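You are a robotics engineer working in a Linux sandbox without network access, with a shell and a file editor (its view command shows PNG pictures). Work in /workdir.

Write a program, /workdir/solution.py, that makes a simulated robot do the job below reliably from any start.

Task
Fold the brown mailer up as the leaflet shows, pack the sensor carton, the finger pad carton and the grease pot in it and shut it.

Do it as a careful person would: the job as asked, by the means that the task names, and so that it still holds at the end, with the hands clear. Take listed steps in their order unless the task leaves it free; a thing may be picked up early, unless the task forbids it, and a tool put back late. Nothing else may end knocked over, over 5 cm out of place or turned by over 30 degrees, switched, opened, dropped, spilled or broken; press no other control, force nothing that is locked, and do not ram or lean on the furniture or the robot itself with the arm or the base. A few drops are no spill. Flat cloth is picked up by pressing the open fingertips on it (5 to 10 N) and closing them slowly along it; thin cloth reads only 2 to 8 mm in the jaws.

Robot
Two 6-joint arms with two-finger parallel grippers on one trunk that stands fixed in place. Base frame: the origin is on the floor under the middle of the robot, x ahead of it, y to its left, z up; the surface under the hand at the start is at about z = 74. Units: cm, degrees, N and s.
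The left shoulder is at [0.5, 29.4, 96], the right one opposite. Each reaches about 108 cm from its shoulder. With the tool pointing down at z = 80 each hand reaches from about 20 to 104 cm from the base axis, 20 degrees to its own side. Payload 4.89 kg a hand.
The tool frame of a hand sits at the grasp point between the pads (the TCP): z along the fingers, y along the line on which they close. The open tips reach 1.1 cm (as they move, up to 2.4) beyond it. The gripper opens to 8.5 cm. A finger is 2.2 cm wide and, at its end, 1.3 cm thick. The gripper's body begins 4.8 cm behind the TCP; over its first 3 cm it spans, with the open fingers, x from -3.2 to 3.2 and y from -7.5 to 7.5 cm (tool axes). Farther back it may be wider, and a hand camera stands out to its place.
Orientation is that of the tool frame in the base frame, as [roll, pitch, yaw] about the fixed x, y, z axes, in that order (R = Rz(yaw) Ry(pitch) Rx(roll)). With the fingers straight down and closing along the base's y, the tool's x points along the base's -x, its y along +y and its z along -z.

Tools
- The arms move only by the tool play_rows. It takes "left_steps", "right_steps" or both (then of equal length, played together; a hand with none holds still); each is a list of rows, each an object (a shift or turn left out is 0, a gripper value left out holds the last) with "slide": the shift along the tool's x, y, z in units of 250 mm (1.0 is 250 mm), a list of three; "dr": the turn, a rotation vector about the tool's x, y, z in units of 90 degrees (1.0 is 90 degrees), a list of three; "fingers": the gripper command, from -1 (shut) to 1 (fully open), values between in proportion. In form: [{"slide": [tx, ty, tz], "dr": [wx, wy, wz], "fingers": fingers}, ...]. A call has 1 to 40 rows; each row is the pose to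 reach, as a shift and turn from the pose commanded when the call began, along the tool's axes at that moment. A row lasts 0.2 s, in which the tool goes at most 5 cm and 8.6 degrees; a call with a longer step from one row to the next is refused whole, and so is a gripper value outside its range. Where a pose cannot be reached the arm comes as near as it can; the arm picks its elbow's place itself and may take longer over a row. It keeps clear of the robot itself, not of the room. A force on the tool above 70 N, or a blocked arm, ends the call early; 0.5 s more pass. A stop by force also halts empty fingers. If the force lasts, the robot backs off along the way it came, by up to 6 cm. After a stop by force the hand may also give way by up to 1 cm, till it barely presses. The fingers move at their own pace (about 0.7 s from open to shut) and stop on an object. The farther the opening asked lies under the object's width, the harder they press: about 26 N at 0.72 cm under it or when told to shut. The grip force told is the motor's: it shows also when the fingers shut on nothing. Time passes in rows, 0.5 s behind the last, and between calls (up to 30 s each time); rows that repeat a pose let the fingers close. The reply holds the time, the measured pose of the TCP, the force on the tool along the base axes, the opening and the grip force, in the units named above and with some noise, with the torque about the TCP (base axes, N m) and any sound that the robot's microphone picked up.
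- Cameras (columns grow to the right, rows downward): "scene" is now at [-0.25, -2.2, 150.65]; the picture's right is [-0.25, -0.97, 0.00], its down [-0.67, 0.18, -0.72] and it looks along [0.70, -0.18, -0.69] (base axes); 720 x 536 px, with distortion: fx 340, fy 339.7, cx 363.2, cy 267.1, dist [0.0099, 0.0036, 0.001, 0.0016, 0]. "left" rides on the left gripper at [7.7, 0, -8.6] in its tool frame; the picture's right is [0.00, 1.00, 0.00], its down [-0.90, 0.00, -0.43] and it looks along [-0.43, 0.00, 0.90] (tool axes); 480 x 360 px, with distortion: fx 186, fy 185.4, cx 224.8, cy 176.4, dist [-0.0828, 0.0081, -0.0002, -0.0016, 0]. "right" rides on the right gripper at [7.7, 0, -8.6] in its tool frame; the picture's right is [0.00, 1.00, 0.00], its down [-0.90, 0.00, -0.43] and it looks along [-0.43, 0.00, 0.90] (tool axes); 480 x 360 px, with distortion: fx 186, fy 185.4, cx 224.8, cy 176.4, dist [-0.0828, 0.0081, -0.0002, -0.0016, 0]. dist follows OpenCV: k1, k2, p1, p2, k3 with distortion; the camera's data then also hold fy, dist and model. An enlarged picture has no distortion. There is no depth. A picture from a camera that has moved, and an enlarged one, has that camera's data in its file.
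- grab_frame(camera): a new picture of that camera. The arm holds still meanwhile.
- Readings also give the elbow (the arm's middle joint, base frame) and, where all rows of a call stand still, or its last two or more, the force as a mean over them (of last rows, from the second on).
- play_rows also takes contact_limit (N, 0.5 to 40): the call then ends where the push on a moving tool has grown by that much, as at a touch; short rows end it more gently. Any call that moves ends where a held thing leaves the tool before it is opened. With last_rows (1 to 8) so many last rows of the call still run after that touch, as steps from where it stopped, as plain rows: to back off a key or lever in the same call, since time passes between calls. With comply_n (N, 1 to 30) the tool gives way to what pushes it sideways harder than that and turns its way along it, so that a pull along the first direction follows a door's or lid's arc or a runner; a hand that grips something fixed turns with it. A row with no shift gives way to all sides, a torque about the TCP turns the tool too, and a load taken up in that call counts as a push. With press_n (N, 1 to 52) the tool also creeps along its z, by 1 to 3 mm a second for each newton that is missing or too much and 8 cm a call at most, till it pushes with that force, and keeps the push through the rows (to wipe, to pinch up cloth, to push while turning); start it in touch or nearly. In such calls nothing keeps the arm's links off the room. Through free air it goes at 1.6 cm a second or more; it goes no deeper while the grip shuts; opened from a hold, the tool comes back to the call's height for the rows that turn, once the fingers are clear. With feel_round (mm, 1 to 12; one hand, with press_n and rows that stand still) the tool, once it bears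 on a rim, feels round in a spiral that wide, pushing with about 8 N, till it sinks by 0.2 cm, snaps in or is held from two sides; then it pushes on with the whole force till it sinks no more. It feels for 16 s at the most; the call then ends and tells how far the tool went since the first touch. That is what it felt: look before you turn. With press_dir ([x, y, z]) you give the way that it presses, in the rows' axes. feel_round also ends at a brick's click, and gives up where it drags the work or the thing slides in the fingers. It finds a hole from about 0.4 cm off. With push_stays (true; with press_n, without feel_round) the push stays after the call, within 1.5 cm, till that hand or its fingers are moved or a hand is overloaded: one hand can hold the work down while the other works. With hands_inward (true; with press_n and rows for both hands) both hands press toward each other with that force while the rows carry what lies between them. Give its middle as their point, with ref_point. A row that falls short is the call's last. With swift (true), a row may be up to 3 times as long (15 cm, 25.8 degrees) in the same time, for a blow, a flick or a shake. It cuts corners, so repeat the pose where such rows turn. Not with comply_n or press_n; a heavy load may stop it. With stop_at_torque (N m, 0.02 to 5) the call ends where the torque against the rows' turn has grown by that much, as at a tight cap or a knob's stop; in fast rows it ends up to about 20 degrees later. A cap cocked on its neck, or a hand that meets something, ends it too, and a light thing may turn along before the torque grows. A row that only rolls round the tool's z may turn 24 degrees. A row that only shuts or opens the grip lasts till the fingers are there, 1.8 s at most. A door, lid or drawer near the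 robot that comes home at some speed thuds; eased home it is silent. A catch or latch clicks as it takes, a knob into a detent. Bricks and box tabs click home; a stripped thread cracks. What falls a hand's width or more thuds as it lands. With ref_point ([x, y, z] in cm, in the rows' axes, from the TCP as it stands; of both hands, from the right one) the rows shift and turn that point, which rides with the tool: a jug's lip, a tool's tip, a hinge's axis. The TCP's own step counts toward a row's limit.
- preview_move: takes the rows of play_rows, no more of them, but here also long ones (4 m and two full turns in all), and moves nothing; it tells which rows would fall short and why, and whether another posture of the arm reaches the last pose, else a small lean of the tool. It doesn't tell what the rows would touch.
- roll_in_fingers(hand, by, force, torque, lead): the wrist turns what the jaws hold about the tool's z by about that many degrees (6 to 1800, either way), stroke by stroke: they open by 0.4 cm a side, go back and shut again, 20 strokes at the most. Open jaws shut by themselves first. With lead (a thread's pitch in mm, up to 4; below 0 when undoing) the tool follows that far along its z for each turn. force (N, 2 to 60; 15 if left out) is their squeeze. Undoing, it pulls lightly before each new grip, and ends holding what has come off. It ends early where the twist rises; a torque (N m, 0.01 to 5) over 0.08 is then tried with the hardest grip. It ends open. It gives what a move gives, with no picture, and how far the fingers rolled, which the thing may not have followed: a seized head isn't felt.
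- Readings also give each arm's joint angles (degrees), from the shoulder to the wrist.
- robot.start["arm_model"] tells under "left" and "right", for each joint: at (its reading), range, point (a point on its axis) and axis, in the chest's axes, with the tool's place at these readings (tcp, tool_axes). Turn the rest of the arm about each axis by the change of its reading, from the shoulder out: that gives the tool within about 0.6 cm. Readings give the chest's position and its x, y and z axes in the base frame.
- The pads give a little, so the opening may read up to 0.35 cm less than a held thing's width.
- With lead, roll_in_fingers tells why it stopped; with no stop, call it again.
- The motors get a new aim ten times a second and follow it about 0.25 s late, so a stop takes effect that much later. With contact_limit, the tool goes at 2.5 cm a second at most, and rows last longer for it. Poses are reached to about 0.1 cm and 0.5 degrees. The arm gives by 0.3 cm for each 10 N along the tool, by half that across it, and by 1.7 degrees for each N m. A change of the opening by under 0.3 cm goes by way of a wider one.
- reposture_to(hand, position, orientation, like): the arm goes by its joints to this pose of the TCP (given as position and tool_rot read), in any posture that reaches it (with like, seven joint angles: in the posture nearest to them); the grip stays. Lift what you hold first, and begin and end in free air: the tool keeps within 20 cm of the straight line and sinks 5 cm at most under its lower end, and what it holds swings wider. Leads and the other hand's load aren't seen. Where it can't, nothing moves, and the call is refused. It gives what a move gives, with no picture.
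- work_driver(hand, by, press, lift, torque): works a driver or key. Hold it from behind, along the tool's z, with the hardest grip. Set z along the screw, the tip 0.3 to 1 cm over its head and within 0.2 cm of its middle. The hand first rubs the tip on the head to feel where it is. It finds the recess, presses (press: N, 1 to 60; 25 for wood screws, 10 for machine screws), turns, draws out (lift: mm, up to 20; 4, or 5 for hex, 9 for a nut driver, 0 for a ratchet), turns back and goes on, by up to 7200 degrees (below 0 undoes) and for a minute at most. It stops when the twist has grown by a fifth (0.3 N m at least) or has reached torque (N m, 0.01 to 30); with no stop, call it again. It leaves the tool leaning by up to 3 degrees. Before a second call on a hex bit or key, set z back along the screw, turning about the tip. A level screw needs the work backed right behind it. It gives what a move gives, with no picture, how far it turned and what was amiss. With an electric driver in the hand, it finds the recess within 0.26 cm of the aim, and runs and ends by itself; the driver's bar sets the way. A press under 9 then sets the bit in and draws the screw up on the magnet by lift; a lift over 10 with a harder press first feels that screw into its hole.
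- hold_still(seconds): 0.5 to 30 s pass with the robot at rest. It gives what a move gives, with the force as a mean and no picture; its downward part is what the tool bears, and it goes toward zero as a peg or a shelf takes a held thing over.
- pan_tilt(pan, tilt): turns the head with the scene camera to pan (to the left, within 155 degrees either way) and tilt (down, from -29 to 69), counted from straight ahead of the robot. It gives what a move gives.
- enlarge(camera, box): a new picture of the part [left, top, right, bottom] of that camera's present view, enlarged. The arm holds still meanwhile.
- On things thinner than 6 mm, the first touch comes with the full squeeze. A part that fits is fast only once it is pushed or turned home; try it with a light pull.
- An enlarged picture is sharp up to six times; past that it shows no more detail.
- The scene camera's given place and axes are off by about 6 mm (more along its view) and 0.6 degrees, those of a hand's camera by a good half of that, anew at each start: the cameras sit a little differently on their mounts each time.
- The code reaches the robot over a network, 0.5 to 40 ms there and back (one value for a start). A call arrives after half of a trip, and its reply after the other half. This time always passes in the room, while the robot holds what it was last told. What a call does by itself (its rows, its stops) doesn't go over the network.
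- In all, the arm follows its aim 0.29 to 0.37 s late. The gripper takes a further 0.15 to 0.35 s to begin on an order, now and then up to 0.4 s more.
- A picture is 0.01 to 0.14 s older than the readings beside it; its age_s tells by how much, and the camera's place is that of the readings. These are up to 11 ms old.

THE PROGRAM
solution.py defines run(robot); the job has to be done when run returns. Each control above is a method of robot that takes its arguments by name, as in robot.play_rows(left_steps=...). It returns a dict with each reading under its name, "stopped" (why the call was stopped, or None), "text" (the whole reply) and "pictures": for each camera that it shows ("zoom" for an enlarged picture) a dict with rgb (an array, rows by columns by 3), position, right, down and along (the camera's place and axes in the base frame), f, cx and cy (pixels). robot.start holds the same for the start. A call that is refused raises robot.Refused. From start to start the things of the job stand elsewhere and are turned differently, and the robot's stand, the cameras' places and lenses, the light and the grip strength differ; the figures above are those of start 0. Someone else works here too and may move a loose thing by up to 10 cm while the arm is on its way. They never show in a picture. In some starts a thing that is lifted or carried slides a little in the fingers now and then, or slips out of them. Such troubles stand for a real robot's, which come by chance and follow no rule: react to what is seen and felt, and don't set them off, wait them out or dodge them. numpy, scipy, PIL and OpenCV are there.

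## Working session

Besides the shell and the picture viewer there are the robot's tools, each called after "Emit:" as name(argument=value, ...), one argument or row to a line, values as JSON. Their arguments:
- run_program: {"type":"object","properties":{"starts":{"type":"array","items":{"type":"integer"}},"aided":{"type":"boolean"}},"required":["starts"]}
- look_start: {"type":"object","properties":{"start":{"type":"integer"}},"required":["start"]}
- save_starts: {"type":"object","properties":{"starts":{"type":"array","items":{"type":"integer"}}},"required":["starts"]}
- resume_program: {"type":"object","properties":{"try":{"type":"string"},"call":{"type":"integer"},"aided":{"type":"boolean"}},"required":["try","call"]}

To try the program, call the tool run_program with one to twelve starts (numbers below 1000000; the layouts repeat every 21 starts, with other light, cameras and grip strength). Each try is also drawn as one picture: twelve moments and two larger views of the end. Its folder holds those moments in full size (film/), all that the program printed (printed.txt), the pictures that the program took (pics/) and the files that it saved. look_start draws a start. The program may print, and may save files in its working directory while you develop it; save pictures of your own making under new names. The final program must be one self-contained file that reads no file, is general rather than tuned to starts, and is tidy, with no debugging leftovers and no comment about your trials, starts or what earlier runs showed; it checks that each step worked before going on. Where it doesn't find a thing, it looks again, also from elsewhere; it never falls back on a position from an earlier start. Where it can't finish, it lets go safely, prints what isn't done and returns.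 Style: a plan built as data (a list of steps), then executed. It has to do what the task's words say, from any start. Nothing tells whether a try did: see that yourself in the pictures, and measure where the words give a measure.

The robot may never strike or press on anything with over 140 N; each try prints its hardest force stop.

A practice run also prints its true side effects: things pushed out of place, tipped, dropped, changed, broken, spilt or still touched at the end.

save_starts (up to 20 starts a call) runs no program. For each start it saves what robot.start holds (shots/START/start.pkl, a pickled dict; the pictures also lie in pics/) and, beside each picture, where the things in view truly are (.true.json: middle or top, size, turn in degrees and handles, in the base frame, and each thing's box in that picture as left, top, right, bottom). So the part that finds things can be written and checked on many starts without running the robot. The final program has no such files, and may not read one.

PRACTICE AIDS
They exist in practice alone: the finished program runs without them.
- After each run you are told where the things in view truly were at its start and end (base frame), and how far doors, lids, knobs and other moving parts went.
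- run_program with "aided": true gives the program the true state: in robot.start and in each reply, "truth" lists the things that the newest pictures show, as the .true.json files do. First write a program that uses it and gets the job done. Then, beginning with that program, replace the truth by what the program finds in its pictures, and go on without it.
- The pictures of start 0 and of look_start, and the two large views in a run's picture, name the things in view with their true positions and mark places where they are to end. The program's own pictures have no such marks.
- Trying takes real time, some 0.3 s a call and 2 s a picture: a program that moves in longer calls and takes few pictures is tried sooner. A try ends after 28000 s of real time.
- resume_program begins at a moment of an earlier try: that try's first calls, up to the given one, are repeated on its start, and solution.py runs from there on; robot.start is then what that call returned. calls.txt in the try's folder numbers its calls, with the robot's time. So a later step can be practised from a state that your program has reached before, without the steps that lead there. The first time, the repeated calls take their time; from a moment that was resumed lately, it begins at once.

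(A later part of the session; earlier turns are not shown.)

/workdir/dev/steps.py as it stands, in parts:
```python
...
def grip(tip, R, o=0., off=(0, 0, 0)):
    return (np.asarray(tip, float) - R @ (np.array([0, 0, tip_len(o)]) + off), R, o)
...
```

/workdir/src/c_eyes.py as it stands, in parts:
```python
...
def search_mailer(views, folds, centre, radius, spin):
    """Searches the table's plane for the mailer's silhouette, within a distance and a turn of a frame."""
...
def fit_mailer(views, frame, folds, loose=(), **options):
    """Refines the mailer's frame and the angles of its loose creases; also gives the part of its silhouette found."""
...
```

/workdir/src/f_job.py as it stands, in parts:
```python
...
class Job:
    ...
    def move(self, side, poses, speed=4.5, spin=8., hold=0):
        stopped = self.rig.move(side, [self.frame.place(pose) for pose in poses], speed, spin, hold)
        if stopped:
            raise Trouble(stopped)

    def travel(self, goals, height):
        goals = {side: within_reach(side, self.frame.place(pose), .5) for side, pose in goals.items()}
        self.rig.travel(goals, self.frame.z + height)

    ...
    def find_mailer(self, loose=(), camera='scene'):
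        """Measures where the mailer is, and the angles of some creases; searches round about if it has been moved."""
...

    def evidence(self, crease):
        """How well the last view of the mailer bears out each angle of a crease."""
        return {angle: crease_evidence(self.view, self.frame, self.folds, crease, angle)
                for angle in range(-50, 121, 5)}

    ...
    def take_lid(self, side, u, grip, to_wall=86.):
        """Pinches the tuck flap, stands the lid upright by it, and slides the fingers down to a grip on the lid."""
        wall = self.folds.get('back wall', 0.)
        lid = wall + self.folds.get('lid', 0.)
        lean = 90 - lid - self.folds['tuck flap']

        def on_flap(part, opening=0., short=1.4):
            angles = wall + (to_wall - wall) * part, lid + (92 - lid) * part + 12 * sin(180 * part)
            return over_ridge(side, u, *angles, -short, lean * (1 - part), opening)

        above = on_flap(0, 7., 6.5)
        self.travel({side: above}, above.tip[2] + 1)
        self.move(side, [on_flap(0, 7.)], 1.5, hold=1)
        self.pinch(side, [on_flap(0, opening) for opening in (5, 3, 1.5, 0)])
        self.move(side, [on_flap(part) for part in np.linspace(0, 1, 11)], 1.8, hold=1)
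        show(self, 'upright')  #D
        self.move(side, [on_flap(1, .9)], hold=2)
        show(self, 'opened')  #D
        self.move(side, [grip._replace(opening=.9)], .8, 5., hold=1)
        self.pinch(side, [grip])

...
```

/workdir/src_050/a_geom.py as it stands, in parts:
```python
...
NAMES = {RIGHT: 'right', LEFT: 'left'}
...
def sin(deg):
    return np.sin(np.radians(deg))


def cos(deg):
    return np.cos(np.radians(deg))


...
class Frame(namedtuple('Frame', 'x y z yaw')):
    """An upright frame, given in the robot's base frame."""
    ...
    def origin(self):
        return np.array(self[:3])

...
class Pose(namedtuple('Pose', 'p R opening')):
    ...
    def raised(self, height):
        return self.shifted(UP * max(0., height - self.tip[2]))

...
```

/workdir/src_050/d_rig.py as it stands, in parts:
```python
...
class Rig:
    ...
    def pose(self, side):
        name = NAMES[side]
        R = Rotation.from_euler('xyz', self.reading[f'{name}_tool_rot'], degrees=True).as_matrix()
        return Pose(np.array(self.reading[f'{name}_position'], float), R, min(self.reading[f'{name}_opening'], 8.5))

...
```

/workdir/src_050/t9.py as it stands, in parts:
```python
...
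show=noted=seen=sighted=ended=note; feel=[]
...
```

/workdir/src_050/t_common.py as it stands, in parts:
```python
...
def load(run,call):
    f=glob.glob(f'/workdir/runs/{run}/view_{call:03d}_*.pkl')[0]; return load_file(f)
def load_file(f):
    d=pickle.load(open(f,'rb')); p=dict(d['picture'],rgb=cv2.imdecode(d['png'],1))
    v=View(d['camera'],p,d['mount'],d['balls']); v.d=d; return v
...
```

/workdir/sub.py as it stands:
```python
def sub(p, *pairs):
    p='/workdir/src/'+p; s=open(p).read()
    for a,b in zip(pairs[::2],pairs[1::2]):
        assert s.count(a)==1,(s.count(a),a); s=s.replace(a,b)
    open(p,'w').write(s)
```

View /workdir/runs/051_start179/film.png

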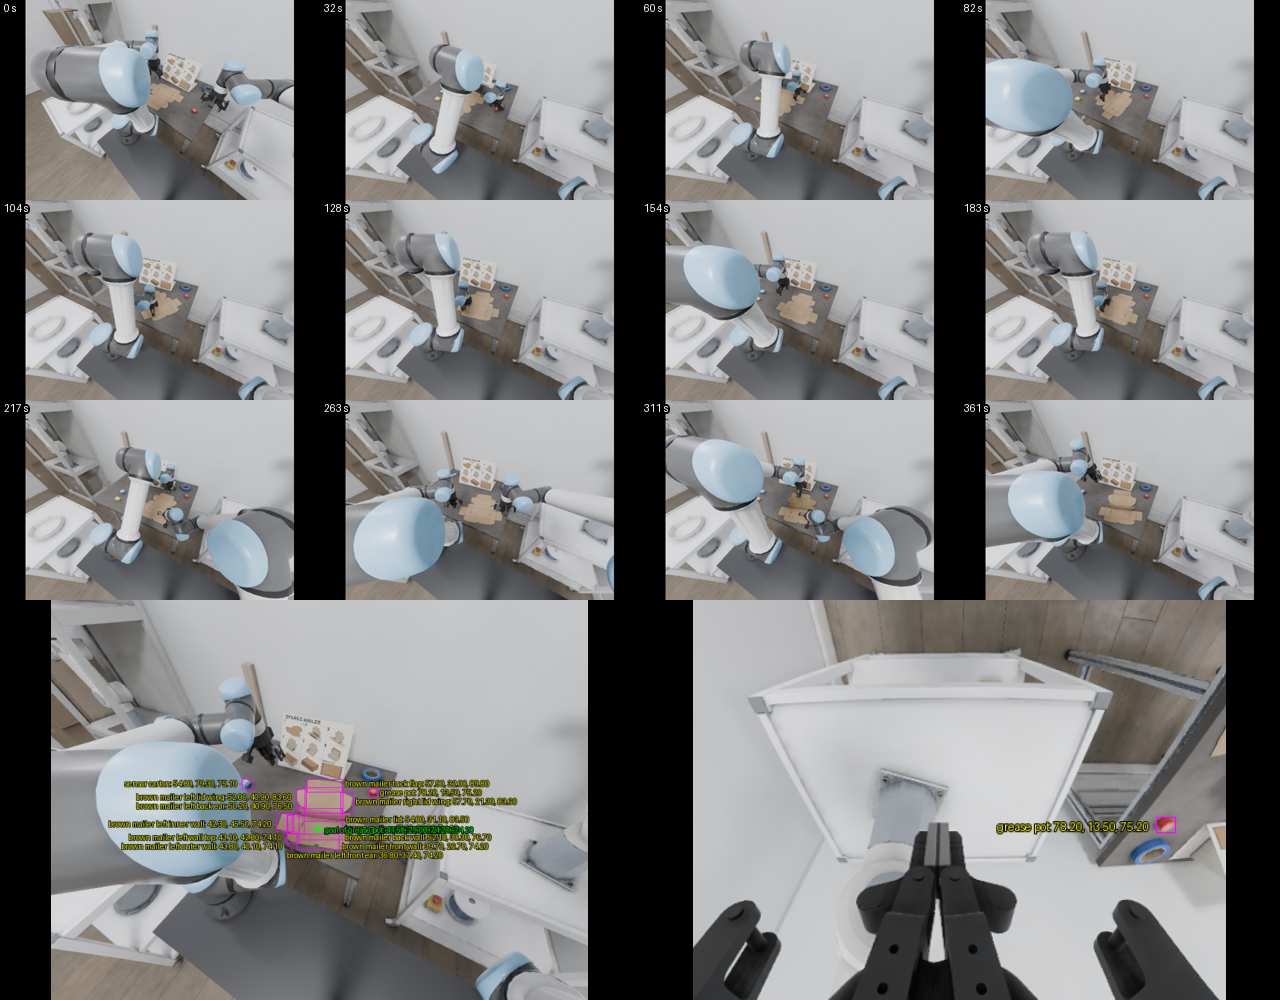

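```bash
cd /workdir; for d in runs/050_* runs/047_*; do r=$(basename $d); echo -n "${r:9}: "; ./sec $r 0 3 200 | tr '|' '\n' | grep -E 'survey e|found|slid|limit' | sed -E 's/^#?[0-9]+ //; s/found //; s/stop.*limit/FORCE/; s/([0-9]\.[0-9])[0-9]/\1/g' | tr '\n' '|' | cut -c1-420; echo; done; sed -n 45,157p src/e_plans.py
```

```text
168: survey e[-1.5 -0.9 -0.4]|0.9 e[-0.1 0.2 0.2]|slid e[0.6 3.3 32.1]|0.9 e[0.8 -1.3 -0.4]|0.9 e[-0.1 0.0 0.1]|slid e[-0.2 0.7 4.9]|0.9 e[-0.2 -0.0 0.1]|1.0 e[-0.1 -0.0 0.1]|slid e[-0.1 0.2 -0.3]|1.0 e[-0.1 -0.0 -0.0]|

169: survey e[-0.3 -0.1 0.2]|1.0 e[-0.2 -0.1 -0.0]|slid e[-0.6 1.1 -7.2]|0.9 e[-0.1 -0.1 0.0]|1.0 e[-0.1 -0.0 -0.1]|slid e[-0.1 0.1 -0.8]|0.9 e[-0.1 -0.1 -0.1]|

170: survey e[0.2 0.3 0.4]|0.6 e[-0.3 0.0 -0.0]|slid e[-1.2 1.7 5.0]|0.6 e[-0.1 0.0 0.1]|0.6 e[-0.3 -0.0 -0.3]|slid e[-0.1 0.0 1.7]|0.6 e[-0.2 0.0 0.1]|

171: survey e[0.4 0.6 -0.0]|0.9 e[0.8 -0.0 0.0]|slid e[4.8 3.1 45.7]|0.9 e[0.2 1.0 1.1]|0.9 e[0.7 0.0 0.2]|slid e[0.4 1.0 5.7]|0.9 e[0.6 -0.1 -0.1]|0.9 e[0.6 0.0 0.0]|slid e[0.7 0.3 0.1]|0.9 e[0.6 -0.0 0.1]|

172: survey e[-0.0 -0.1 -0.7]|0.7 rF[-1 -1 0] e[0.2 -0.1 -0.2]|slid e[-1.1 -0.9 -14.9]|0.8 e[0.0 0.0 -0.2]|0.9 e[-0.1 -0.0 -0.2]|slid e[0.0 0.2 0.1]|0.9 e[-0.1 -0.0 -0.2]|

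173: survey e[-0.2 -0.3 0.4]|0.7 e[0.5 -0.1 -0.4]|slid e[0.3 0.4 0.9]|0.9 e[0.5 -0.0 -0.3]|

176: survey e[0.5 0.1 0.9]|0.8 e[-0.2 -0.2 0.3]|slid e[-0.3 -0.2 3.1]|0.9 e[-0.2 -0.2 0.3]|

179: survey e[-0.1 2.7 0.3]|0.9 e[0.3 2.4 0.4]|slid e[-4.0 11.0 64.9]|0.7 e[-2.1 -0.0 0.2]|0.8 e[-2.2 -0.1 -0.0]|FORCE at 70|slid e[-1.5 2.6 12.7]|0.8 e[-2.3 -0.6 -0.2]|0.8 e[-2.3 -0.6 -0.1]|slid e[-1.1 1.0 10.4]|0.6 e[-0.4 -0.5 -0.7]|1.0 e[-1.2 -1.9 -0.1]|slid e[-1.3 -1.6 0.7]|0.7 e[-0.3 -0.6 -0.3]|0.9 e[-0.9 -2.0 0.1]|slid e[-0.8 -1.9 1.0]|0.6 e[-0.5 -0.5 0.1]|0.6 e[-0.5 -0.7 -0.8]|slid e[-0.5 -0.3 -0.9]|0.7 e[-0.3 -0.5

180: survey e[0.3 -0.1 0.1]|0.9 e[-0.1 -0.1 0.2]|slid e[-0.2 0.6 2.3]|0.9 e[-0.2 -0.0 0.0]|

182: survey e[0.6 -0.4 -0.2]|0.7 e[-0.0 0.2 -0.0]|slid e[-0.2 0.5 5.8]|0.9 e[-0.0 0.3 0.4]|0.9 e[-0.0 0.3 0.4]|slid|0.9 e[-0.0 0.3 0.0]|

185: survey e[0.4 -0.5 0.0]|0.7 e[0.1 -0.1 -0.6]|slid e[-2.2 5.0 23.9]|1.0 e[0.7 -0.2 0.7]|0.7 e[0.1 -0.1 -0.4]|slid e[0.3 0.8 3.9]|0.9 e[0.2 -0.0 -0.4]|0.7 e[0.1 -0.1 -0.5]|slid e[0.0 -0.8 -0.1]|0.9 e[0.2 -0.1 -0.4]|

188: survey e[-0.5 0.5 0.2]|0.9 e[0.3 -0.0 0.0]|slid e[-0.3 -0.3 -8.5]|0.9 e[0.3 0.0 -0.1]|0.9 e[0.3 0.0 -0.1]|slid e[0.4 0.2 -0.1]|0.9 e[0.3 0.0 0.1]|

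147: survey e[0.0 -0.2 -0.1]|0.9 e[0.1 -0.2 0.0]|slid e[0.2 4.3 28.1]|1.0 e[-2.2 -1.7 0.0]|1.0 e[0.1 -0.1 -0.1]|1.0 e[0.1 -0.1 -0.1]|slid e[0.2 -1.3 -6.2]|0.9 e[0.1 -0.1 -0.2]|1.0 e[0.1 -0.1 -0.2]|slid|1.0 e[0.0 -0.1 -0.1]|

148: survey e[0.3 0.0 -0.2]|1.0 e[-0.1 0.0 -0.2]|slid e[-0.5 1.0 -4.3]|0.9 e[-0.1 0.1 -0.2]|1.0 e[-0.1 0.1 -0.3]|slid e[-0.2 0.5 -0.7]|1.0 e[-0.1 0.2 -0.4]|

149: survey e[0.3 0.6 0.3]|0.9 e[0.2 0.2 0.0]|slid e[-3.3 2.7 0.3]|1.0 e[0.3 0.2 -0.1]|1.0 e[0.2 0.2 -0.1]|slid e[0.2 0.5 1.1]|1.0 e[0.3 0.2 -0.4]|

151: survey e[0.3 0.8 -0.4]|0.9 e[0.3 -0.0 -0.2]|slid e[2.3 2.7 -35.2]|0.9 e[0.8 -0.2 0.1]|1.0 e[-0.4 -0.1 0.1]|slid e[-0.6 0.3 -1.7]|1.0 e[-0.5 -0.0 -0.1]|

155: survey e[0.4 0.4 0.7]|0.9 e[0.0 -0.4 0.4]|slid e[-0.2 0.1 6.2]|1.0 e[-0.0 -0.4 0.2]|0.8 e[0.0 -0.2 -0.1]|slid e[-0.0 0.0 -0.1]|1.0 e[0.0 -0.3 -0.5]|

159: survey e[-0.0 -0.3 -0.0]|1.0 e[-0.1 0.2 0.0]|slid e[-0.9 0.3 1.7]|0.9 e[-0.2 0.2 -0.4]|

162: survey e[-0.4 -0.6 0.4]|0.6 e[0.0 0.3 1.0]|slid e[-4.6 10.7 58.1]|0.9 e[-0.8 -0.0 -0.3]|0.6 e[0.1 0.3 0.9]|slid e[0.0 2.6 10.9]|0.7 e[0.0 0.1 0.7]|0.6 e[0.1 0.4 1.0]|slid e[0.3 0.7 1.6]|0.7 e[0.0 0.1 0.5]|

163: survey e[0.2 -0.1 -0.5]|1.0 e[0.2 -0.1 -0.3]|slid e[2.0 2.6 34.6]|0.8 e[0.2 -0.9 0.3]|0.8 e[0.0 -0.1 -0.2]|slid e[-0.0 0.9 5.9]|0.9 e[0.0 -0.2 -0.1]|0.8 e[0.1 -0.2 -0.1]|slid e[0.1 -0.0 0.3]|0.9 e[0.0 -0.2 -0.2]|

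164: survey e[-0.2 -0.3 0.1]|0.9 e[-0.1 -0.2 0.2]|slid e[-1.7 4.4 24.8]|0.9 e[0.8 0.9 0.1]|0.9 e[-0.1 -0.3 0.2]|slid e[-0.0 0.3 2.7]|0.9 e[-0.1 -0.3 -0.1]|

165: survey e[-0.6 -0.6 -0.5]|0.8 e[0.5 -0.1 -0.0]|slid e[0.4 0.8 -8.3]|1.0 e[0.7 -0.2 0.2]|1.0 e[-0.3 0.3 0.2]|slid e[-0.1 0.7 0.8]|0.9 e[-0.4 0.3 0.2]|

166: survey e[0.0 -0.4 0.2]|1.0 e[0.0 -0.3 0.3]|slid e[0.9 -2.1 -6.0]|0.9 e[0.0 -0.1 0.1]|0.9 e[0.0 -0.2 0.1]|slid|0.9 e[0.0 -0.2 -0.1]|

167: survey e[-0.4 0.1 0.2]|0.6 e[-0.3 0.1 -0.2]|slid e[-1.0 -0.2 -7.6]|0.7 e[-0.4 0.1 -0.0]|0.7 e[-0.4 0.1 -0.2]|slid e[-0.4 0.5 0.1]|0.7 e[-0.4 0.2 0.1]|

        beyond_tab(side).raised(9), behind_wing(side, 0), on_lid(side))]
    stretches += [(near, pushing(np.array([near, 26, 12.]), (0, 1, 0), attitude(FRONT))),
                  (near, over_ridge(near, 3, 94, 50, -6.5, 26, 7))]
    crouches = [behind_ear(near, -1, angle) for angle in (0, 30, 60, 90)] + [
        behind_ear(near, 1, 10), astride_wall(near, 3.4, 45, 4.5, 9),
        pushing(np.array([2.6 * near, -11.2, 0]), (0, -1, 0), attitude(FRONT))]
    footing = np.array([(u, v, 0) for u, v in ((-14, -5), (14, -5), (-21, -1), (21, -1), (2.6 * near, -11))])
    elbow_room = np.array([(u, 28.5, 0) for u in (-3, 0, 3)] + [(u, v, 0) for u in (-24, 24) for v in (-4, 2)])
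    nearest = np.array([(2.6 * near, -11, 0), (20 * near, -2.5, 0)])
    choices = []
    for x, y, slant in itertools.product(np.arange(46, 72, 1.), np.arange(10, 35, 1.), (10, 15, 20, 25)):
        trial = Frame(x, -near * y, frame.z, -90 - near * slant)
        cramped = shortfall(np.linalg.norm((trial.point(nearest) - arm_base(near))[:, :2], axis=1).min(), 40.)
        cost = (.7 * shortfall(on_grid(table.room, trial.point(BLANK)).min(), 2.)
                + 3 * shortfall(on_grid(table.room, trial.point(footing)).min(), 2.)
                + 2 * shortfall(on_grid(table.clearance, trial.point(np.vstack([BLANK, elbow_room]))).min(), 3.)
                + .6 * cramped + .15 * abs(slant - 15) + .3 * shortfall(26, y) + .02 * math.dist(trial[:2], frame[:2]))
        choices.append((cost, trial))
    best = (np.inf, None)
    for cost, trial in sorted(choices):
        if cost > best[0]:
            break
        spare = min(posture(side, trial.place(pose)).spare for side, pose in stretches)
        room = min(posture(near, trial.place(pose)).room for pose in crouches)
        cost += shortfall(spare, 5.) + 5 * shortfall(spare, 2.) + shortfall(room, 2.) + 20 * shortfall(room, .5)
        best = min(best, (cost, trial))
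    return best[1]


def slide_path(start, pivot, spin, goal):
    """The blank's frames as its middle is slid to a pivot, it is turned there, and it is slid on to a goal."""
    middle = np.array([0, 4.5, 0])
    first, last = start.point(middle)[:2], goal.point(middle)[:2]
    stages = np.array([[*first, 0], [*pivot, 0], [*pivot, spin], [*last, spin]])
    rows = np.vstack([np.linspace(a, b, 2 + int(np.linalg.norm((b - a) / (3, 3, 10))))[1:]
                      for a, b in zip(stages, stages[1:])])
    middles = [Frame(x, y, start.z, start.yaw + turned) for x, y, turned in rows]
    return [Frame(*each.point(-middle), each.yaw) for each in middles]


def choose_slide(table, start, goal):
    """The best way to slide the blank to a goal: its frames, the hand, and that hand's pose on the blank."""
    spin = wrap(goal.yaw - start.yaw)
    spins = [spin] if abs(spin) < 130 else [spin, spin - math.copysign(360, spin)]
    centre = (start.point([0, 4.5, 0]) + goal.point([0, 4.5, 0]))[:2] / 2
    choices = []
    for dx, dy, spin in itertools.product(np.arange(-16, 17, 2.), np.arange(-16, 17, 2.), spins):
        path = slide_path(start, centre + (dx, dy), spin, goal)
        points = np.array([frame.point(BLANK[::3]) for frame in path])
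        brushes = [np.linalg.norm(points - frame.origin, axis=2).min() for frame in table.items.values()]
        cost = (shortfall(on_grid(table.clearance, points), 2.).max(1).sum()
                + .4 * shortfall(on_grid(table.room, points), .5).max(1).sum() + .1 * len(path)
                + .5 * np.minimum(shortfall(brushes, 6.), 3).sum())
        for end in NAMES:
            fingertips = [frame.point([[end * 11.7, -4.7, 0], [end * 11.7, 4.7, 0]]) for frame in path]
            choices.append((cost + 10 * shortfall(on_grid(table.room, fingertips).min(), 3.), end, path))
    for _, end, path in sorted(choices):
        grips = []
        for side, camera in itertools.product(NAMES, (1, -1)):
            pose = flap_holder(end, camera, 0., 11.7)._replace(opening=8.2)
            poses = [start.place(pose.raised(14))] + [frame.place(pose) for frame in path]
            if reachable(side, poses, 1.5):
                grips.append((min(posture(side, each).spare for each in poses[::3]), side, pose))
        if grips:
            return path, *max(grips, key=lambda grip: grip[0])[1:]
    raise Trouble('no hand can slide the blank to where it can be folded')


def choose_grasp(item, frame, table, obstacles, upright=False):
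    """The hand and pose that take an item with the least lean, clear of the table and of obstacles (balls).

    An upright grasp is square to the item's width, as packing needs it.
    """
    if item.round:
        grips = [(0, turned, item.width, 0) for turned in range(0, 360, 20)]
    elif upright:
        grips = [(0, turned, item.width, 0) for turned in (0, 180)]
    else:
        grips = [(abs(askew) + 12 * (width > item.width) + 20 * short, turned + askew, width, short)
                 for turned, width in zip(range(0, 360, 90), [item.width, item.length] * 2)
                 for askew in (0, -10, 10, -20, 20) for short in (0, (item.width + item.length - width) / 2 - .8)]
    choices = []
    for (cost, turned, width, short), side, lean in itertools.product(grips, NAMES, range(0, 1 if upright else 61, 10)):
        camera, inward = frame.axes @ turn(UP, turned)[:, 1], arm_base(side) - frame.origin
        toward = camera * math.copysign(1, camera @ inward)
        point = frame.origin + toward * short + UP * ((.8 if item.round else .35) + 1.1 * sin(lean))
        pose = tip_at(point, attitude(camera, lean, toward), width)._replace(opening=min(width + 2.6, 8.5))
        choices.append((cost + lean * .7 + np.linalg.norm(inward) * .1 + 3 * (1 - camera @ unit(inward)), side, pose))
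    best = (np.inf, None)
    for cost, side, wide in sorted(choices, key=lambda choice: choice[0]):
        if cost < best[0] and reachable(side, [wide.backed(10), wide, wide.shifted(UP * 4)], 1. if upright else .4):
            for pose in (wide, wide._replace(opening=wide.opening - 1.4)):
                balls = hand_balls(pose)
                body = balls[balls[:, 3] > 1.5]
                total = cost + 20 * shortfall(table.headroom(balls, frame.z), .5) + 8 * (pose is not wide)
                if (total < best[0] and (body[:, 2] - body[:, 3]).min() > frame.z + .3
                        and all(gap(arm_balls(side, pose.backed(back)), obstacles) > 0 for back in (0, 3, 6, 10))):
                    best = (total, (side, pose))
    return best[1]


def choose_parking(item, table, side, taken):
    """A free spot near an item that a hand reaches upright, away from the taken cells and the other items."""
    room = np.minimum(np.minimum(table.room, table.inside - 1), distance_to(taken))
    for other, frame in table.items.items():
        if other != item:
            room = np.minimum(room, np.linalg.norm(GRID - frame[:2], axis=2) - 4)
    reach = np.linalg.norm(GRID - arm_base(side)[:2], axis=2)
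    cost = (10 * shortfall(room, 6.5) + 10 * shortfall(87, reach) + 10 * shortfall(reach, 34)
            + 3 * shortfall(np.linalg.norm(GRID - home(-side).p[:2], axis=2), 35)
            + .3 * np.linalg.norm(GRID - table.items[item][:2], axis=2))
    return GRID[np.unravel_index(cost.argmin(), cost.shape)]
```

Emit:
resume_program(
  try="050_start170",
  call=348,
  aided=true,
)

```text
start 170: the program ran to its end; ended at 875 s after 15 calls; force stops 0; side effects: none; picture: runs/052_start170/film.png
truly, at the start (base frame, cm): brown mailer middle [55.6, 56.0, 74.1], turned -136.0 degrees; sensor carton middle [47.3, 74.8, 75.1], turned 6.0 degrees; brown mailer inside top [55.9, 55.8, 74.2], turned -136.0 degrees; finger pad carton middle [59.7, 80.1, 75.0], turned 99.0 degrees; grease pot middle [47.0, 13.1, 75.2], turned -55.0 degrees; brown mailer right inner wall middle [43.1, 44.1, 74.1], turned to -0.0 degrees (shut 90.0, open 0.0); brown mailer right wall top middle [45.1, 46.0, 74.1], turned to -0.0 degrees (shut 90.0, open 0.0); brown mailer right outer wall middle [47.2, 48.0, 74.1], turned to -0.0 degrees (shut 90.0, open 0.0); brown mailer right front ear middle [42.4, 53.9, 74.1], turned to -0.0 degrees (shut 90.0, open 0.0); brown mailer right back ear middle [52.8, 43.0, 74.1], turned to 0.0 degrees (shut 90.0, open 0.0); brown mailer right lid wing middle [58.9, 37.8, 74.1], turned to 0.0 degrees (shut 90.0, open 0.0); brown mailer front wall middle [50.4, 61.6, 74.1], turned to 0.0 degrees (shut 90.0, open 0.0); brown mailer back wall middle [61.0, 50.5, 74.1], turned to -0.0 degrees (shut 90.0, open 0.0); brown mailer lid middle [66.2, 45.0, 74.1], turned to -0.0 degrees (shut 90.0, open 0.0); brown mailer left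 outer wall middle [64.1, 64.1, 74.1], turned to -0.0 degrees (shut 90.0, open 0.0); brown mailer left front ear middle [58.4, 69.1, 74.1], turned to -0.0 degrees (shut 90.0, open 0.0)
truly, at the end (base frame, cm): brown mailer middle [53.1, 24.6, 74.1], turned -75.0 degrees; sensor carton middle [52.2, 19.1, 75.3], turned -102.0 degrees; brown mailer inside top [53.5, 24.7, 74.2], turned -75.0 degrees; finger pad carton middle [59.1, 85.0, 75.0], turned 98.0 degrees; grease pot middle [81.9, 8.0, 75.2], turned -55.0 degrees; brown mailer left lid wing middle [59.0, 36.6, 83.3], turned to 0.2 degrees (shut 90.0, open 0.0); brown mailer left wall top middle [50.9, 33.1, 79.3], turned to 94.4 degrees (shut 90.0, open 0.0); brown mailer tuck flap middle [65.4, 27.8, 89.2], turned to 16.4 degrees (shut 90.0, open 0.0); brown mailer left outer wall middle [50.8, 33.4, 76.7], turned to 89.4 degrees (shut 90.0, open 0.0); brown mailer left back ear middle [53.9, 33.9, 76.7], turned to 89.4 degrees (shut 90.0, open 0.0); brown mailer left inner wall middle [50.9, 32.9, 76.7], turned to 84.8 degrees (shut 90.0, open 0.0); brown mailer lid middle [61.5, 26.8, 83.2], turned to -33.1 degrees (shut 90.0, open 0.0); brown mailer left front ear middle [43.0, 33.3, 74.1], turned to 0.5 degrees (shut 90.0, open 0.0); brown mailer back wall middle [58.3, 25.9, 76.7], turned to 84.7 degrees (shut 90.0, open 0.0); brown mailer front wall middle [45.7, 22.6, 74.1], turned to 0.2 degrees (shut 90.0, open 0.0); brown mailer right lid wing middle [64.2, 17.0, 83.3], turned to 0.0 degrees (shut 90.0, open 0.0)
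truly, parts that move: brown mailer right inner wall turns from 90 (shut) to 0 (open) degrees: -0 at the start, -0 to 1.8 on the way, 0.7 at the end; brown mailer right wall top turns from 90 (shut) to 0 (open) degrees: -0 at the start, -1.6 to 1.9 on the way, 1.3 at the end; brown mailer right outer wall turns from 90 (shut) to 0 (open) degrees: -0 at the start, -0.2 to 1.7 on the way, -0 at the end; brown mailer right front ear turns from 90 (shut) to 0 (open) degrees: -0 at the start, -0 to 1.6 on the way, 0 at the end; brown mailer right back ear turns from 90 (shut) to 0 (open) degrees: 0 at the start, -55.6 to 2.2 on the way, 1.8 at the end; brown mailer right lid wing turns from 90 (shut) to 0 (open) degrees: 0 at the start, 0 to 0.1 on the way, 0 at the end; brown mailer front wall turns from 90 (shut) to 0 (open) degrees: 0 at the start, 0 to 1.7 on the way, 0.2 at the end; brown mailer back wall turns from 90 (shut) to 0 (open) degrees: -0 at the start, -0.2 to 156.5 on the way, 84.7 at the end
Trying to shut the lid: the mailer has been moved.
Trying to shut the lid: the mailer does not look as it should.
Trying to shut the lid: the mailer does not look as it should.
Trying to shut the lid: the mailer does not look as it should.
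Not done: shut the lid; square the front wall
```

```bash
cd /workdir; ls runs | tail -3; diff src_050/f_job.py src/f_job.py | grep -c '^[<>]'; grep -n "def slide" -A22 src/f_job.py; grep -n "def calibrate" -A24 src/f_job.py | head -30
```

```text
050_start188
051_start179
052_start170
67
391:    def slide(self, side, pose, path):
392-        """Drags the blank along a path of frames under the fingertips, unless it has been moved meanwhile."""
393-        rig, planned = self.rig, self.frame
394-        self.go_home(-side)
395-        self.travel({side: pose.raised(14)}, 20)
396-        self.find_mailer(camera=NAMES[side])
397-        if math.dist(planned[:2], self.frame[:2]) > 2.5 or abs(wrap(planned.yaw - self.frame.yaw)) > 5:
398-            return
399-        self.move(side, [pose.shifted(UP * 1.2)], 3., hold=1)
400-        rig.touch(side)
401-        options = rig.pressing(side, 20.)
402-        rig.move(side, [rig.aims[side]], hold=3, **options)
403-        depth = rig.aims[side].p[2] - self.frame.place(pose).p[2]
404-        rig.move(side, [frame.place(pose).shifted(UP * depth) for frame in path], 1.2, 5., hold=1, **options)
405-        self.frame = min(path, key=lambda frame: np.linalg.norm(frame.point(pose.p) - rig.aims[side].p))
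406-        rig.let_go(side)
407-        show(self, 'slid')  #D
408-        self.move(side, [pose.raised(20)], hold=2)
409-        self.find_mailer(camera=NAMES[side])
410-
411-    # Folding
412-
413-    def feel_edge(self, side, level, beyond):
205:    def calibrate(self):
206-        """Works out how the cameras really sit, from several views of the flat blank."""
207-        near, views = self.near, []
208-        self.travel({-near: aside(-near).shifted([-near * 12, 0, 6])}, 20)
209-        for u, v, z, camera in ((2, 6, 22, (near, 0)), (12, 2, 14, FRONT), (4, 6, 22, (-near, -.2))):
210-            self.travel({near: tip_at([near * u, v, z], attitude(camera))}, 14)
211-            self.rig.wait(.5)
212-            views.append(self.rig.grab(NAMES[near]))
213-        self.stand_back()
214-        views += [self.rig.grab(NAMES[-near]), self.picture('scene')]
215-        cameras, faces = list(self.rig.mounts), mailer_faces({})
216-
217-        def model(values):
218-            trial = Frame(*values[:2], self.frame.z, values[2])
219-            return [trial.point(face) for face in faces], dict(zip(cameras, values[3:].reshape(-1, 6)))
220-
221-        spread = np.concatenate([[2, 2, 5], *(np.full(6, .8 if camera == 'scene' else .4) for camera in cameras)])
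222-        values, support = fit_outline(views, [view.tone for view in views], model,
223-                                      [self.frame.x, self.frame.y, self.frame.yaw, *np.zeros(18)], spread,
224-                                      (2., 1.5, 1., .6, .4, .3, .2, .2))
225-        if support < .7:
226-            raise Trouble('the views of the blank do not agree')
227-        self.frame, self.rig.mounts = Frame(*values[:2], self.frame.z, values[2]), model(values)[1]
228-        show(self, f'calibrated {support:.2f} {np.round(values[3:], 2)}')  #D
229-
```

```bash
cd /workdir; cat > src/t27.py <<'EOF'
for run in sorted(glob.glob('/workdir/runs/050*'))+sorted(glob.glob('/workdir/runs/047*')):
    o=run[-3:]
    for f in sorted(glob.glob(run+'/view_*.pkl')):
        d=pickle.load(open(f,'rb'))
        if not d['step'].startswith('slide') or d['camera']=='scene' or not d['true']: continue
        v=load_file(f); T=Frame(*d['true'])
        if np.linalg.norm(v.position[:2]-T.origin[:2])>24 or v.lens['f']>330: continue
        rs=np.random.RandomState(len(o)); a=rs.uniform(0,360)
        F=Frame(T.x+3*cos(a),T.y+3*sin(a),74.,T.yaw+1)
        s=search_mailer([v],{},F,5,4); G,_,sup=fit_mailer([v],s,{})
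        e=math.dist(G[:2],T[:2]); o+=f' {sup:.2f}/{e:.1f}'+'*'*int(e>1)
    print(o,flush=True)
EOF
./ot t27.py
```

```text
168 0.97/0.3 1.00/0.2 0.99/0.2 0.99/0.2 1.00/0.2 1.00/0.2
169 1.00/0.3 0.99/0.2 1.00/0.2 0.99/0.2
170 0.66/0.3 0.68/0.2 0.67/0.3 0.67/0.2
171 0.99/0.8 0.98/0.7 0.98/0.7 0.98/0.6 0.99/0.7
172 0.79/0.3 0.83/0.1 0.95/0.2 0.98/0.2
173 0.70/0.6 0.97/0.5
176 0.92/0.5 0.86/0.3 0.99/0.3
179 0.59/0.7 0.64/0.4 0.57/0.8 0.66/0.7 0.61/0.9 0.66/0.8 0.60/1.0 0.70/0.7 0.45/0.9 0.64/0.8 0.62/0.9 0.73/0.7
180 0.98/0.2 0.99/0.2
182 0.87/0.2 0.91/0.1 0.87/0.4 0.73/0.2 0.97/0.4 0.93/0.3 0.97/0.3
185 0.97/0.3 0.71/0.2 0.96/0.2 0.72/0.3 0.95/0.3 0.74/0.2 0.95/0.3
188 0.99/0.3 0.99/0.4 0.99/0.4 0.99/0.4
147 0.98/0.3 1.00/0.2 1.00/0.2 1.00/0.2 0.99/0.2 1.00/0.2 1.00/0.2
148 0.96/0.2 0.97/0.2 1.00/0.2 0.99/0.2 1.00/0.2 1.00/0.2
149 0.99/0.4 1.00/0.4 1.00/0.3 1.00/0.4
151 0.99/0.3 1.00/0.2 1.00/0.5 1.00/0.5
155 0.92/0.6 0.92/0.6 0.99/0.4 1.00/0.5 0.89/0.2 1.00/0.3
159 1.00/0.3 0.99/0.3
162 0.68/0.4 0.86/0.2 0.66/0.4 0.75/0.1 0.68/0.4 0.77/0.2
163 1.00/0.3 0.88/0.3 0.80/0.2 0.90/0.3 0.87/0.3 0.90/0.3
164 0.99/0.5 0.99/0.3 1.00/0.3 0.99/0.3 0.99/0.4
165 0.89/0.6 1.00/0.7 1.00/0.5 0.99/0.5
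166 1.00/0.4 0.98/0.2 0.99/0.2 0.99/0.2
167 0.68/0.4 0.73/0.5 0.69/0.5 0.70/0.5
```

```bash
cd /workdir; python3 - <<'EOF'
from sub import sub
sub('f_job.py','''        self.travel({side: pose.raised(14)}, 20)
        self.find_mailer(camera=NAMES[side])
''','''        self.travel({side: pose.raised(14)}, 20)
        self.find_blank(side)
''','''        self.move(side, [pose.raised(20)], hold=2)
        self.find_mailer(camera=NAMES[side])
''','''        self.move(side, [pose.raised(20)], hold=2)
        self.find_blank(side)
''','''    def evidence(self, crease):''','''    def find_blank(self, side):
        """Measures where the flat blank is with the camera of a hand over it, which errs less than the head's."""
        self.find_mailer(camera=NAMES[side])
        frame, _, support = fit_mailer([self.view], search_mailer([self.view], {}, self.frame, 5, 4), {})
        if support > .4:
            self.frame = frame
        show(self, f'found again {support:.2f}')  #D

    def evidence(self, crease):''','''[on_flap(1, .9)]''','''[on_flap(1, 1.7)]''','''[grip._replace(opening=.9)]''','''[grip._replace(opening=1.7)]''')
EOF
./build; (./ot t9.py 0 1 2 3 4 5 6 7 8 9 10 > /tmp/a.txt 2>&1 & ./ot t9.py 11 12 13 14 15 16 17 18 19 20 > /tmp/b.txt 2>&1; wait); cat /tmp/a.txt /tmp/b.txt | cut -c1-200; cat src/t9.py | head -70
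```

```text
2071 lines
0 park1:g50Traceback (most recent call last):
  File "/tmp/fake/t_4860.py", line 2019, in <module>
    try: getattr(job,step.action.__name__)(*step.arguments); job.expect(step.creases)
         ~~~~~~~~~~~~~~~~~~~~~~~~~~~~~~~~~^^^^^^^^^^^^^^^^^
  File "/tmp/fake/t_4860.py", line 1464, in arrange
    self.slide(side, pose, path)
    ~~~~~~~~~~^^^^^^^^^^^^^^^^^^
  File "/tmp/fake/t_4860.py", line 1481, in slide
    self.find_blank(side)
    ~~~~~~~~~~~~~~~^^^^^^
  File "/tmp/fake/t_4860.py", line 1249, in find_blank
    frame, _, support = fit_mailer([self.view], search_mailer([self.view], {}, self.frame, 5, 4), {})
                                                ~~~~~~~~~~~~~^^^^^^^^^^^^^^^^^^^^^^^^^^^^^^^^^^^
  File "/tmp/fake/t_4860.py", line 550, in search_mailer
    pixels = view.plane(centre.z)
             ^^^^^^^^^^
AttributeError: 'NoneType' object has no attribute 'plane'
11 park1:f2 park1:g21Traceback (most recent call last):
  File "/tmp/fake/t_4861.py", line 2019, in <module>
    try: getattr(job,step.action.__name__)(*step.arguments); job.expect(step.creases)
         ~~~~~~~~~~~~~~~~~~~~~~~~~~~~~~~~~^^^^^^^^^^^^^^^^^
  File "/tmp/fake/t_4861.py", line 1464, in arrange
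    self.slide(side, pose, path)
    ~~~~~~~~~~^^^^^^^^^^^^^^^^^^
  File "/tmp/fake/t_4861.py", line 1481, in slide
    self.find_blank(side)
    ~~~~~~~~~~~~~~~^^^^^^
  File "/tmp/fake/t_4861.py", line 1249, in find_blank
    frame, _, support = fit_mailer([self.view], search_mailer([self.view], {}, self.frame, 5, 4), {})
                                                ~~~~~~~~~~~~~^^^^^^^^^^^^^^^^^^^^^^^^^^^^^^^^^^^
  File "/tmp/fake/t_4861.py", line 550, in search_mailer
    pixels = view.plane(centre.z)
             ^^^^^^^^^^
AttributeError: 'NoneType' object has no attribute 'plane'
exec(open('/workdir/src/g_run.py').read())
def note(*a): pass
show=noted=seen=sighted=ended=note; feel=[]
def unsafe(rig, paths):
    poses = dict(rig.aims); g = 99
    for k in range(max(map(len, paths.values()))):
        poses.update({side: path[k] for side, path in paths.items() if k < len(path)}); g = min(g, gap(*(arm_balls(s, p) for s, p in poses.items())))
    print('  UNSAFE gap', round(g, 1), [(s, round(min(posture(s, p).spare for p in v), 1), round(max(abs(posture(s, p).roll) for p in v))) for s, v in paths.items()])
class Fake:
    class Refused(Exception): pass
    def __init__(me,s):
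        me.start=pickle.load(open(f'/workdir/shots/{s}/start.pkl','rb')); me.r=dict(me.start,text='',stopped=None); me.held=None; me.n=0
    def play_rows(me,**k):
        me.r=dict(me.r,stopped=None,text='click'); me.n+=1
        for sd,h in NAMES.items():
            rows=k.get(h+'_steps')
            if not rows: continue
            assert len(rows)<=40
            P=read_pose(me.r,sd); a=np.zeros(3); Q=Rotation.identity()
            for row in rows:
                q=Rotation.from_rotvec(np.array(row['dr'])*np.pi/2)
                assert np.linalg.norm(np.array(row['slide'])-a)*25<=5.001,'long'; assert (Q.inv()*q).magnitude()<=np.radians(8.601)
                a=np.array(row['slide']); Q=q
                if 'fingers' in row: me.r[h+'_opening']=(row['fingers']+1)*4.25
            if k.get('contact_limit')==3.: a=a*.4; me.r['stopped']='touch'
            p=P.p+P.R@(a*25); me.r[h+'_position']=p.tolist(); me.r[h+'_tool_rot']=(Rotation.from_matrix(P.R)*Q).as_euler('xyz',degrees=True).tolist()
            me.r[h+'_wrist_force']=[0,0,k.get('press_n',0)]
            o=me.r[h+'_opening']
            if me.held and me.held[0]==sd:
                _,it,loc,dy=me.held; N=read_pose(me.r,sd)
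                if o>it.width+.3: me.held=None
                else: me.r[h+'_opening']=it.width
                me.items[it]=Frame(*(N.p+N.R@loc)[:2],74.,heading(N.R[:,1])+dy)
            elif o<.1 and P.opening>4:
                for it,f in me.items.items():
                    if math.dist(f[:2],p[:2])<3.5 and p[2]<78: me.held=(sd,it,P.R.T@(f.origin-p),f.yaw-heading(P.R[:,1])); me.r[h+'_opening']=it.width
        return me.r
    def hold_still(me,**k): return me.r
class J(Job):
    def find_mailer(self,*a,**k): pass
    def expect(self,a): self.folds.update(a)
    def calibrate(self):
        self.travel({-self.near: aside(-self.near).shifted([-self.near * 12, 0, 6])}, 20); self.travel({self.near: tip_at([self.near*2,6,22],attitude((self.near,0)))},14); self.stand_back()
    def pinch(self,side,poses,speed=4.5,hold=3): self.move(side,poses,speed,hold=hold)
    def force(self,side): return np.array([side*5.,0,5]) if self.step.startswith('raise and') else np.array([0,5.*(1 if 'back' in self.step else -1),0])
    def sight(self,item,*a):
        f=self.rig.robot.items[item]
        if getattr(self,'pushing',0):
            self.k=getattr(self,'k',0)+1
            if self.k%2==0: f=self.rig.robot.items[item]=Frame(*self.frame.point([5.5*(1 if item is SENSOR else -1),.4,0]),self.frame.yaw)
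        self.table.items[item]=f; return True
    def push_aside(self,*a): self.pushing=1; Job.push_aside(self,*a); self.pushing=0
    def picture(self,c): pass
    def has_sprung(self,s): return False
    def park(self,item,taken):
        a=self.table.items[item]; r=Job.park(self,item,taken); print(f' park{self.idx}:{item.name[0]}{math.dist(a[:2],self.table.items[item][:2]):.0f}',end=''); return r
fit_mailer=lambda v,f,folds,**k:(f,folds,1.)
Rig.grab=lambda self,c:None
import traceback
for s in [int(a) for a in sys.argv[1:]] or STARTS[:21]:
    V=start_views(s); T=truth(s); m=T['brown mailer']; F=Frame(*m['centre'][:2],74.,m['yaw']); t0=time.time()
    items={it:Frame(*T[it.name]['centre'][:2],74.,T[it.name]['yaw']) for it in ITEMS}
    fake=Fake(s); fake.items=dict(items); job=J(fake); job.go_home(*NAMES); job.frame=F; job.near=near_side(F); job.table=Table(map_table(V,F),items); job.goal=choose_work_frame(job.table,F)
    print(s,end='')
    for job.idx,step in list(enumerate(PLAN))[1:]:
        job.step=step.name
        try: getattr(job,step.action.__name__)(*step.arguments); job.expect(step.creases)
        except Trouble as t: print('  TROUBLE',step.name,t,[f.name for f in traceback.extract_tb(t.__traceback__)][1:]); break
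    print(' calls',fake.n,f'{time.time()-t0:.0f}s',flush=True)
```

```bash
cd /workdir; sed -i 's/^    def picture(self,c): pass/    def picture(self,c): pass\n    def find_blank(self,s): pass/; s/^Rig.grab=lambda self,c:None/Rig.grab=lambda self,c:None\ncard_map=card_cover=lambda *a:0/' src/t9.py; (./ot t9.py 0 1 2 3 4 5 6 7 8 9 10 > /tmp/a.txt 2>&1 & ./ot t9.py 11 12 13 14 15 16 17 18 19 20 > /tmp/b.txt 2>&1; wait); cat /tmp/a.txt /tmp/b.txt | cut -c1-200
```

```text
0 park1:g50 park2:s10 park2:f14 calls 295 15s
1 park1:g14 park2:s13 park2:f50 calls 290 16s
2 park1:g30 calls 275 14s
3 park1:g42 park2:f9 calls 286 21s
4 park1:g11 park2:f18 calls 284 13s
5 park1:g15 park2:f8 calls 284 12s
6 park1:g10 park2:s6 park2:f15 calls 292 14s
7 park1:g21 park2:f17 calls 285 21s
8 park1:s43 park1:g9 park2:f7 calls 293 13s
9 park1:g11 park2:f11 calls 284 12s
10 park1:g10 park2:s11 calls 284 11s
11 park1:f2 park1:g21 calls 283 27s
12 park1:g10 calls 275 12s
13 park1:g27 park2:f10 calls 285 20s
14 park1:g12 calls 274 11s
15 park1:g31 park2:s10 park2:f22 calls 293 22s
16 park1:g20 park2:s23 calls 285 14s
17 park1:g38 calls 275 13s
18 park1:f18 park1:g17 calls 285 16s
19 park1:g23 park2:f13 calls 285 13s
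20 park1:g13 park2:s4 park2:f7 calls 292 12s
```

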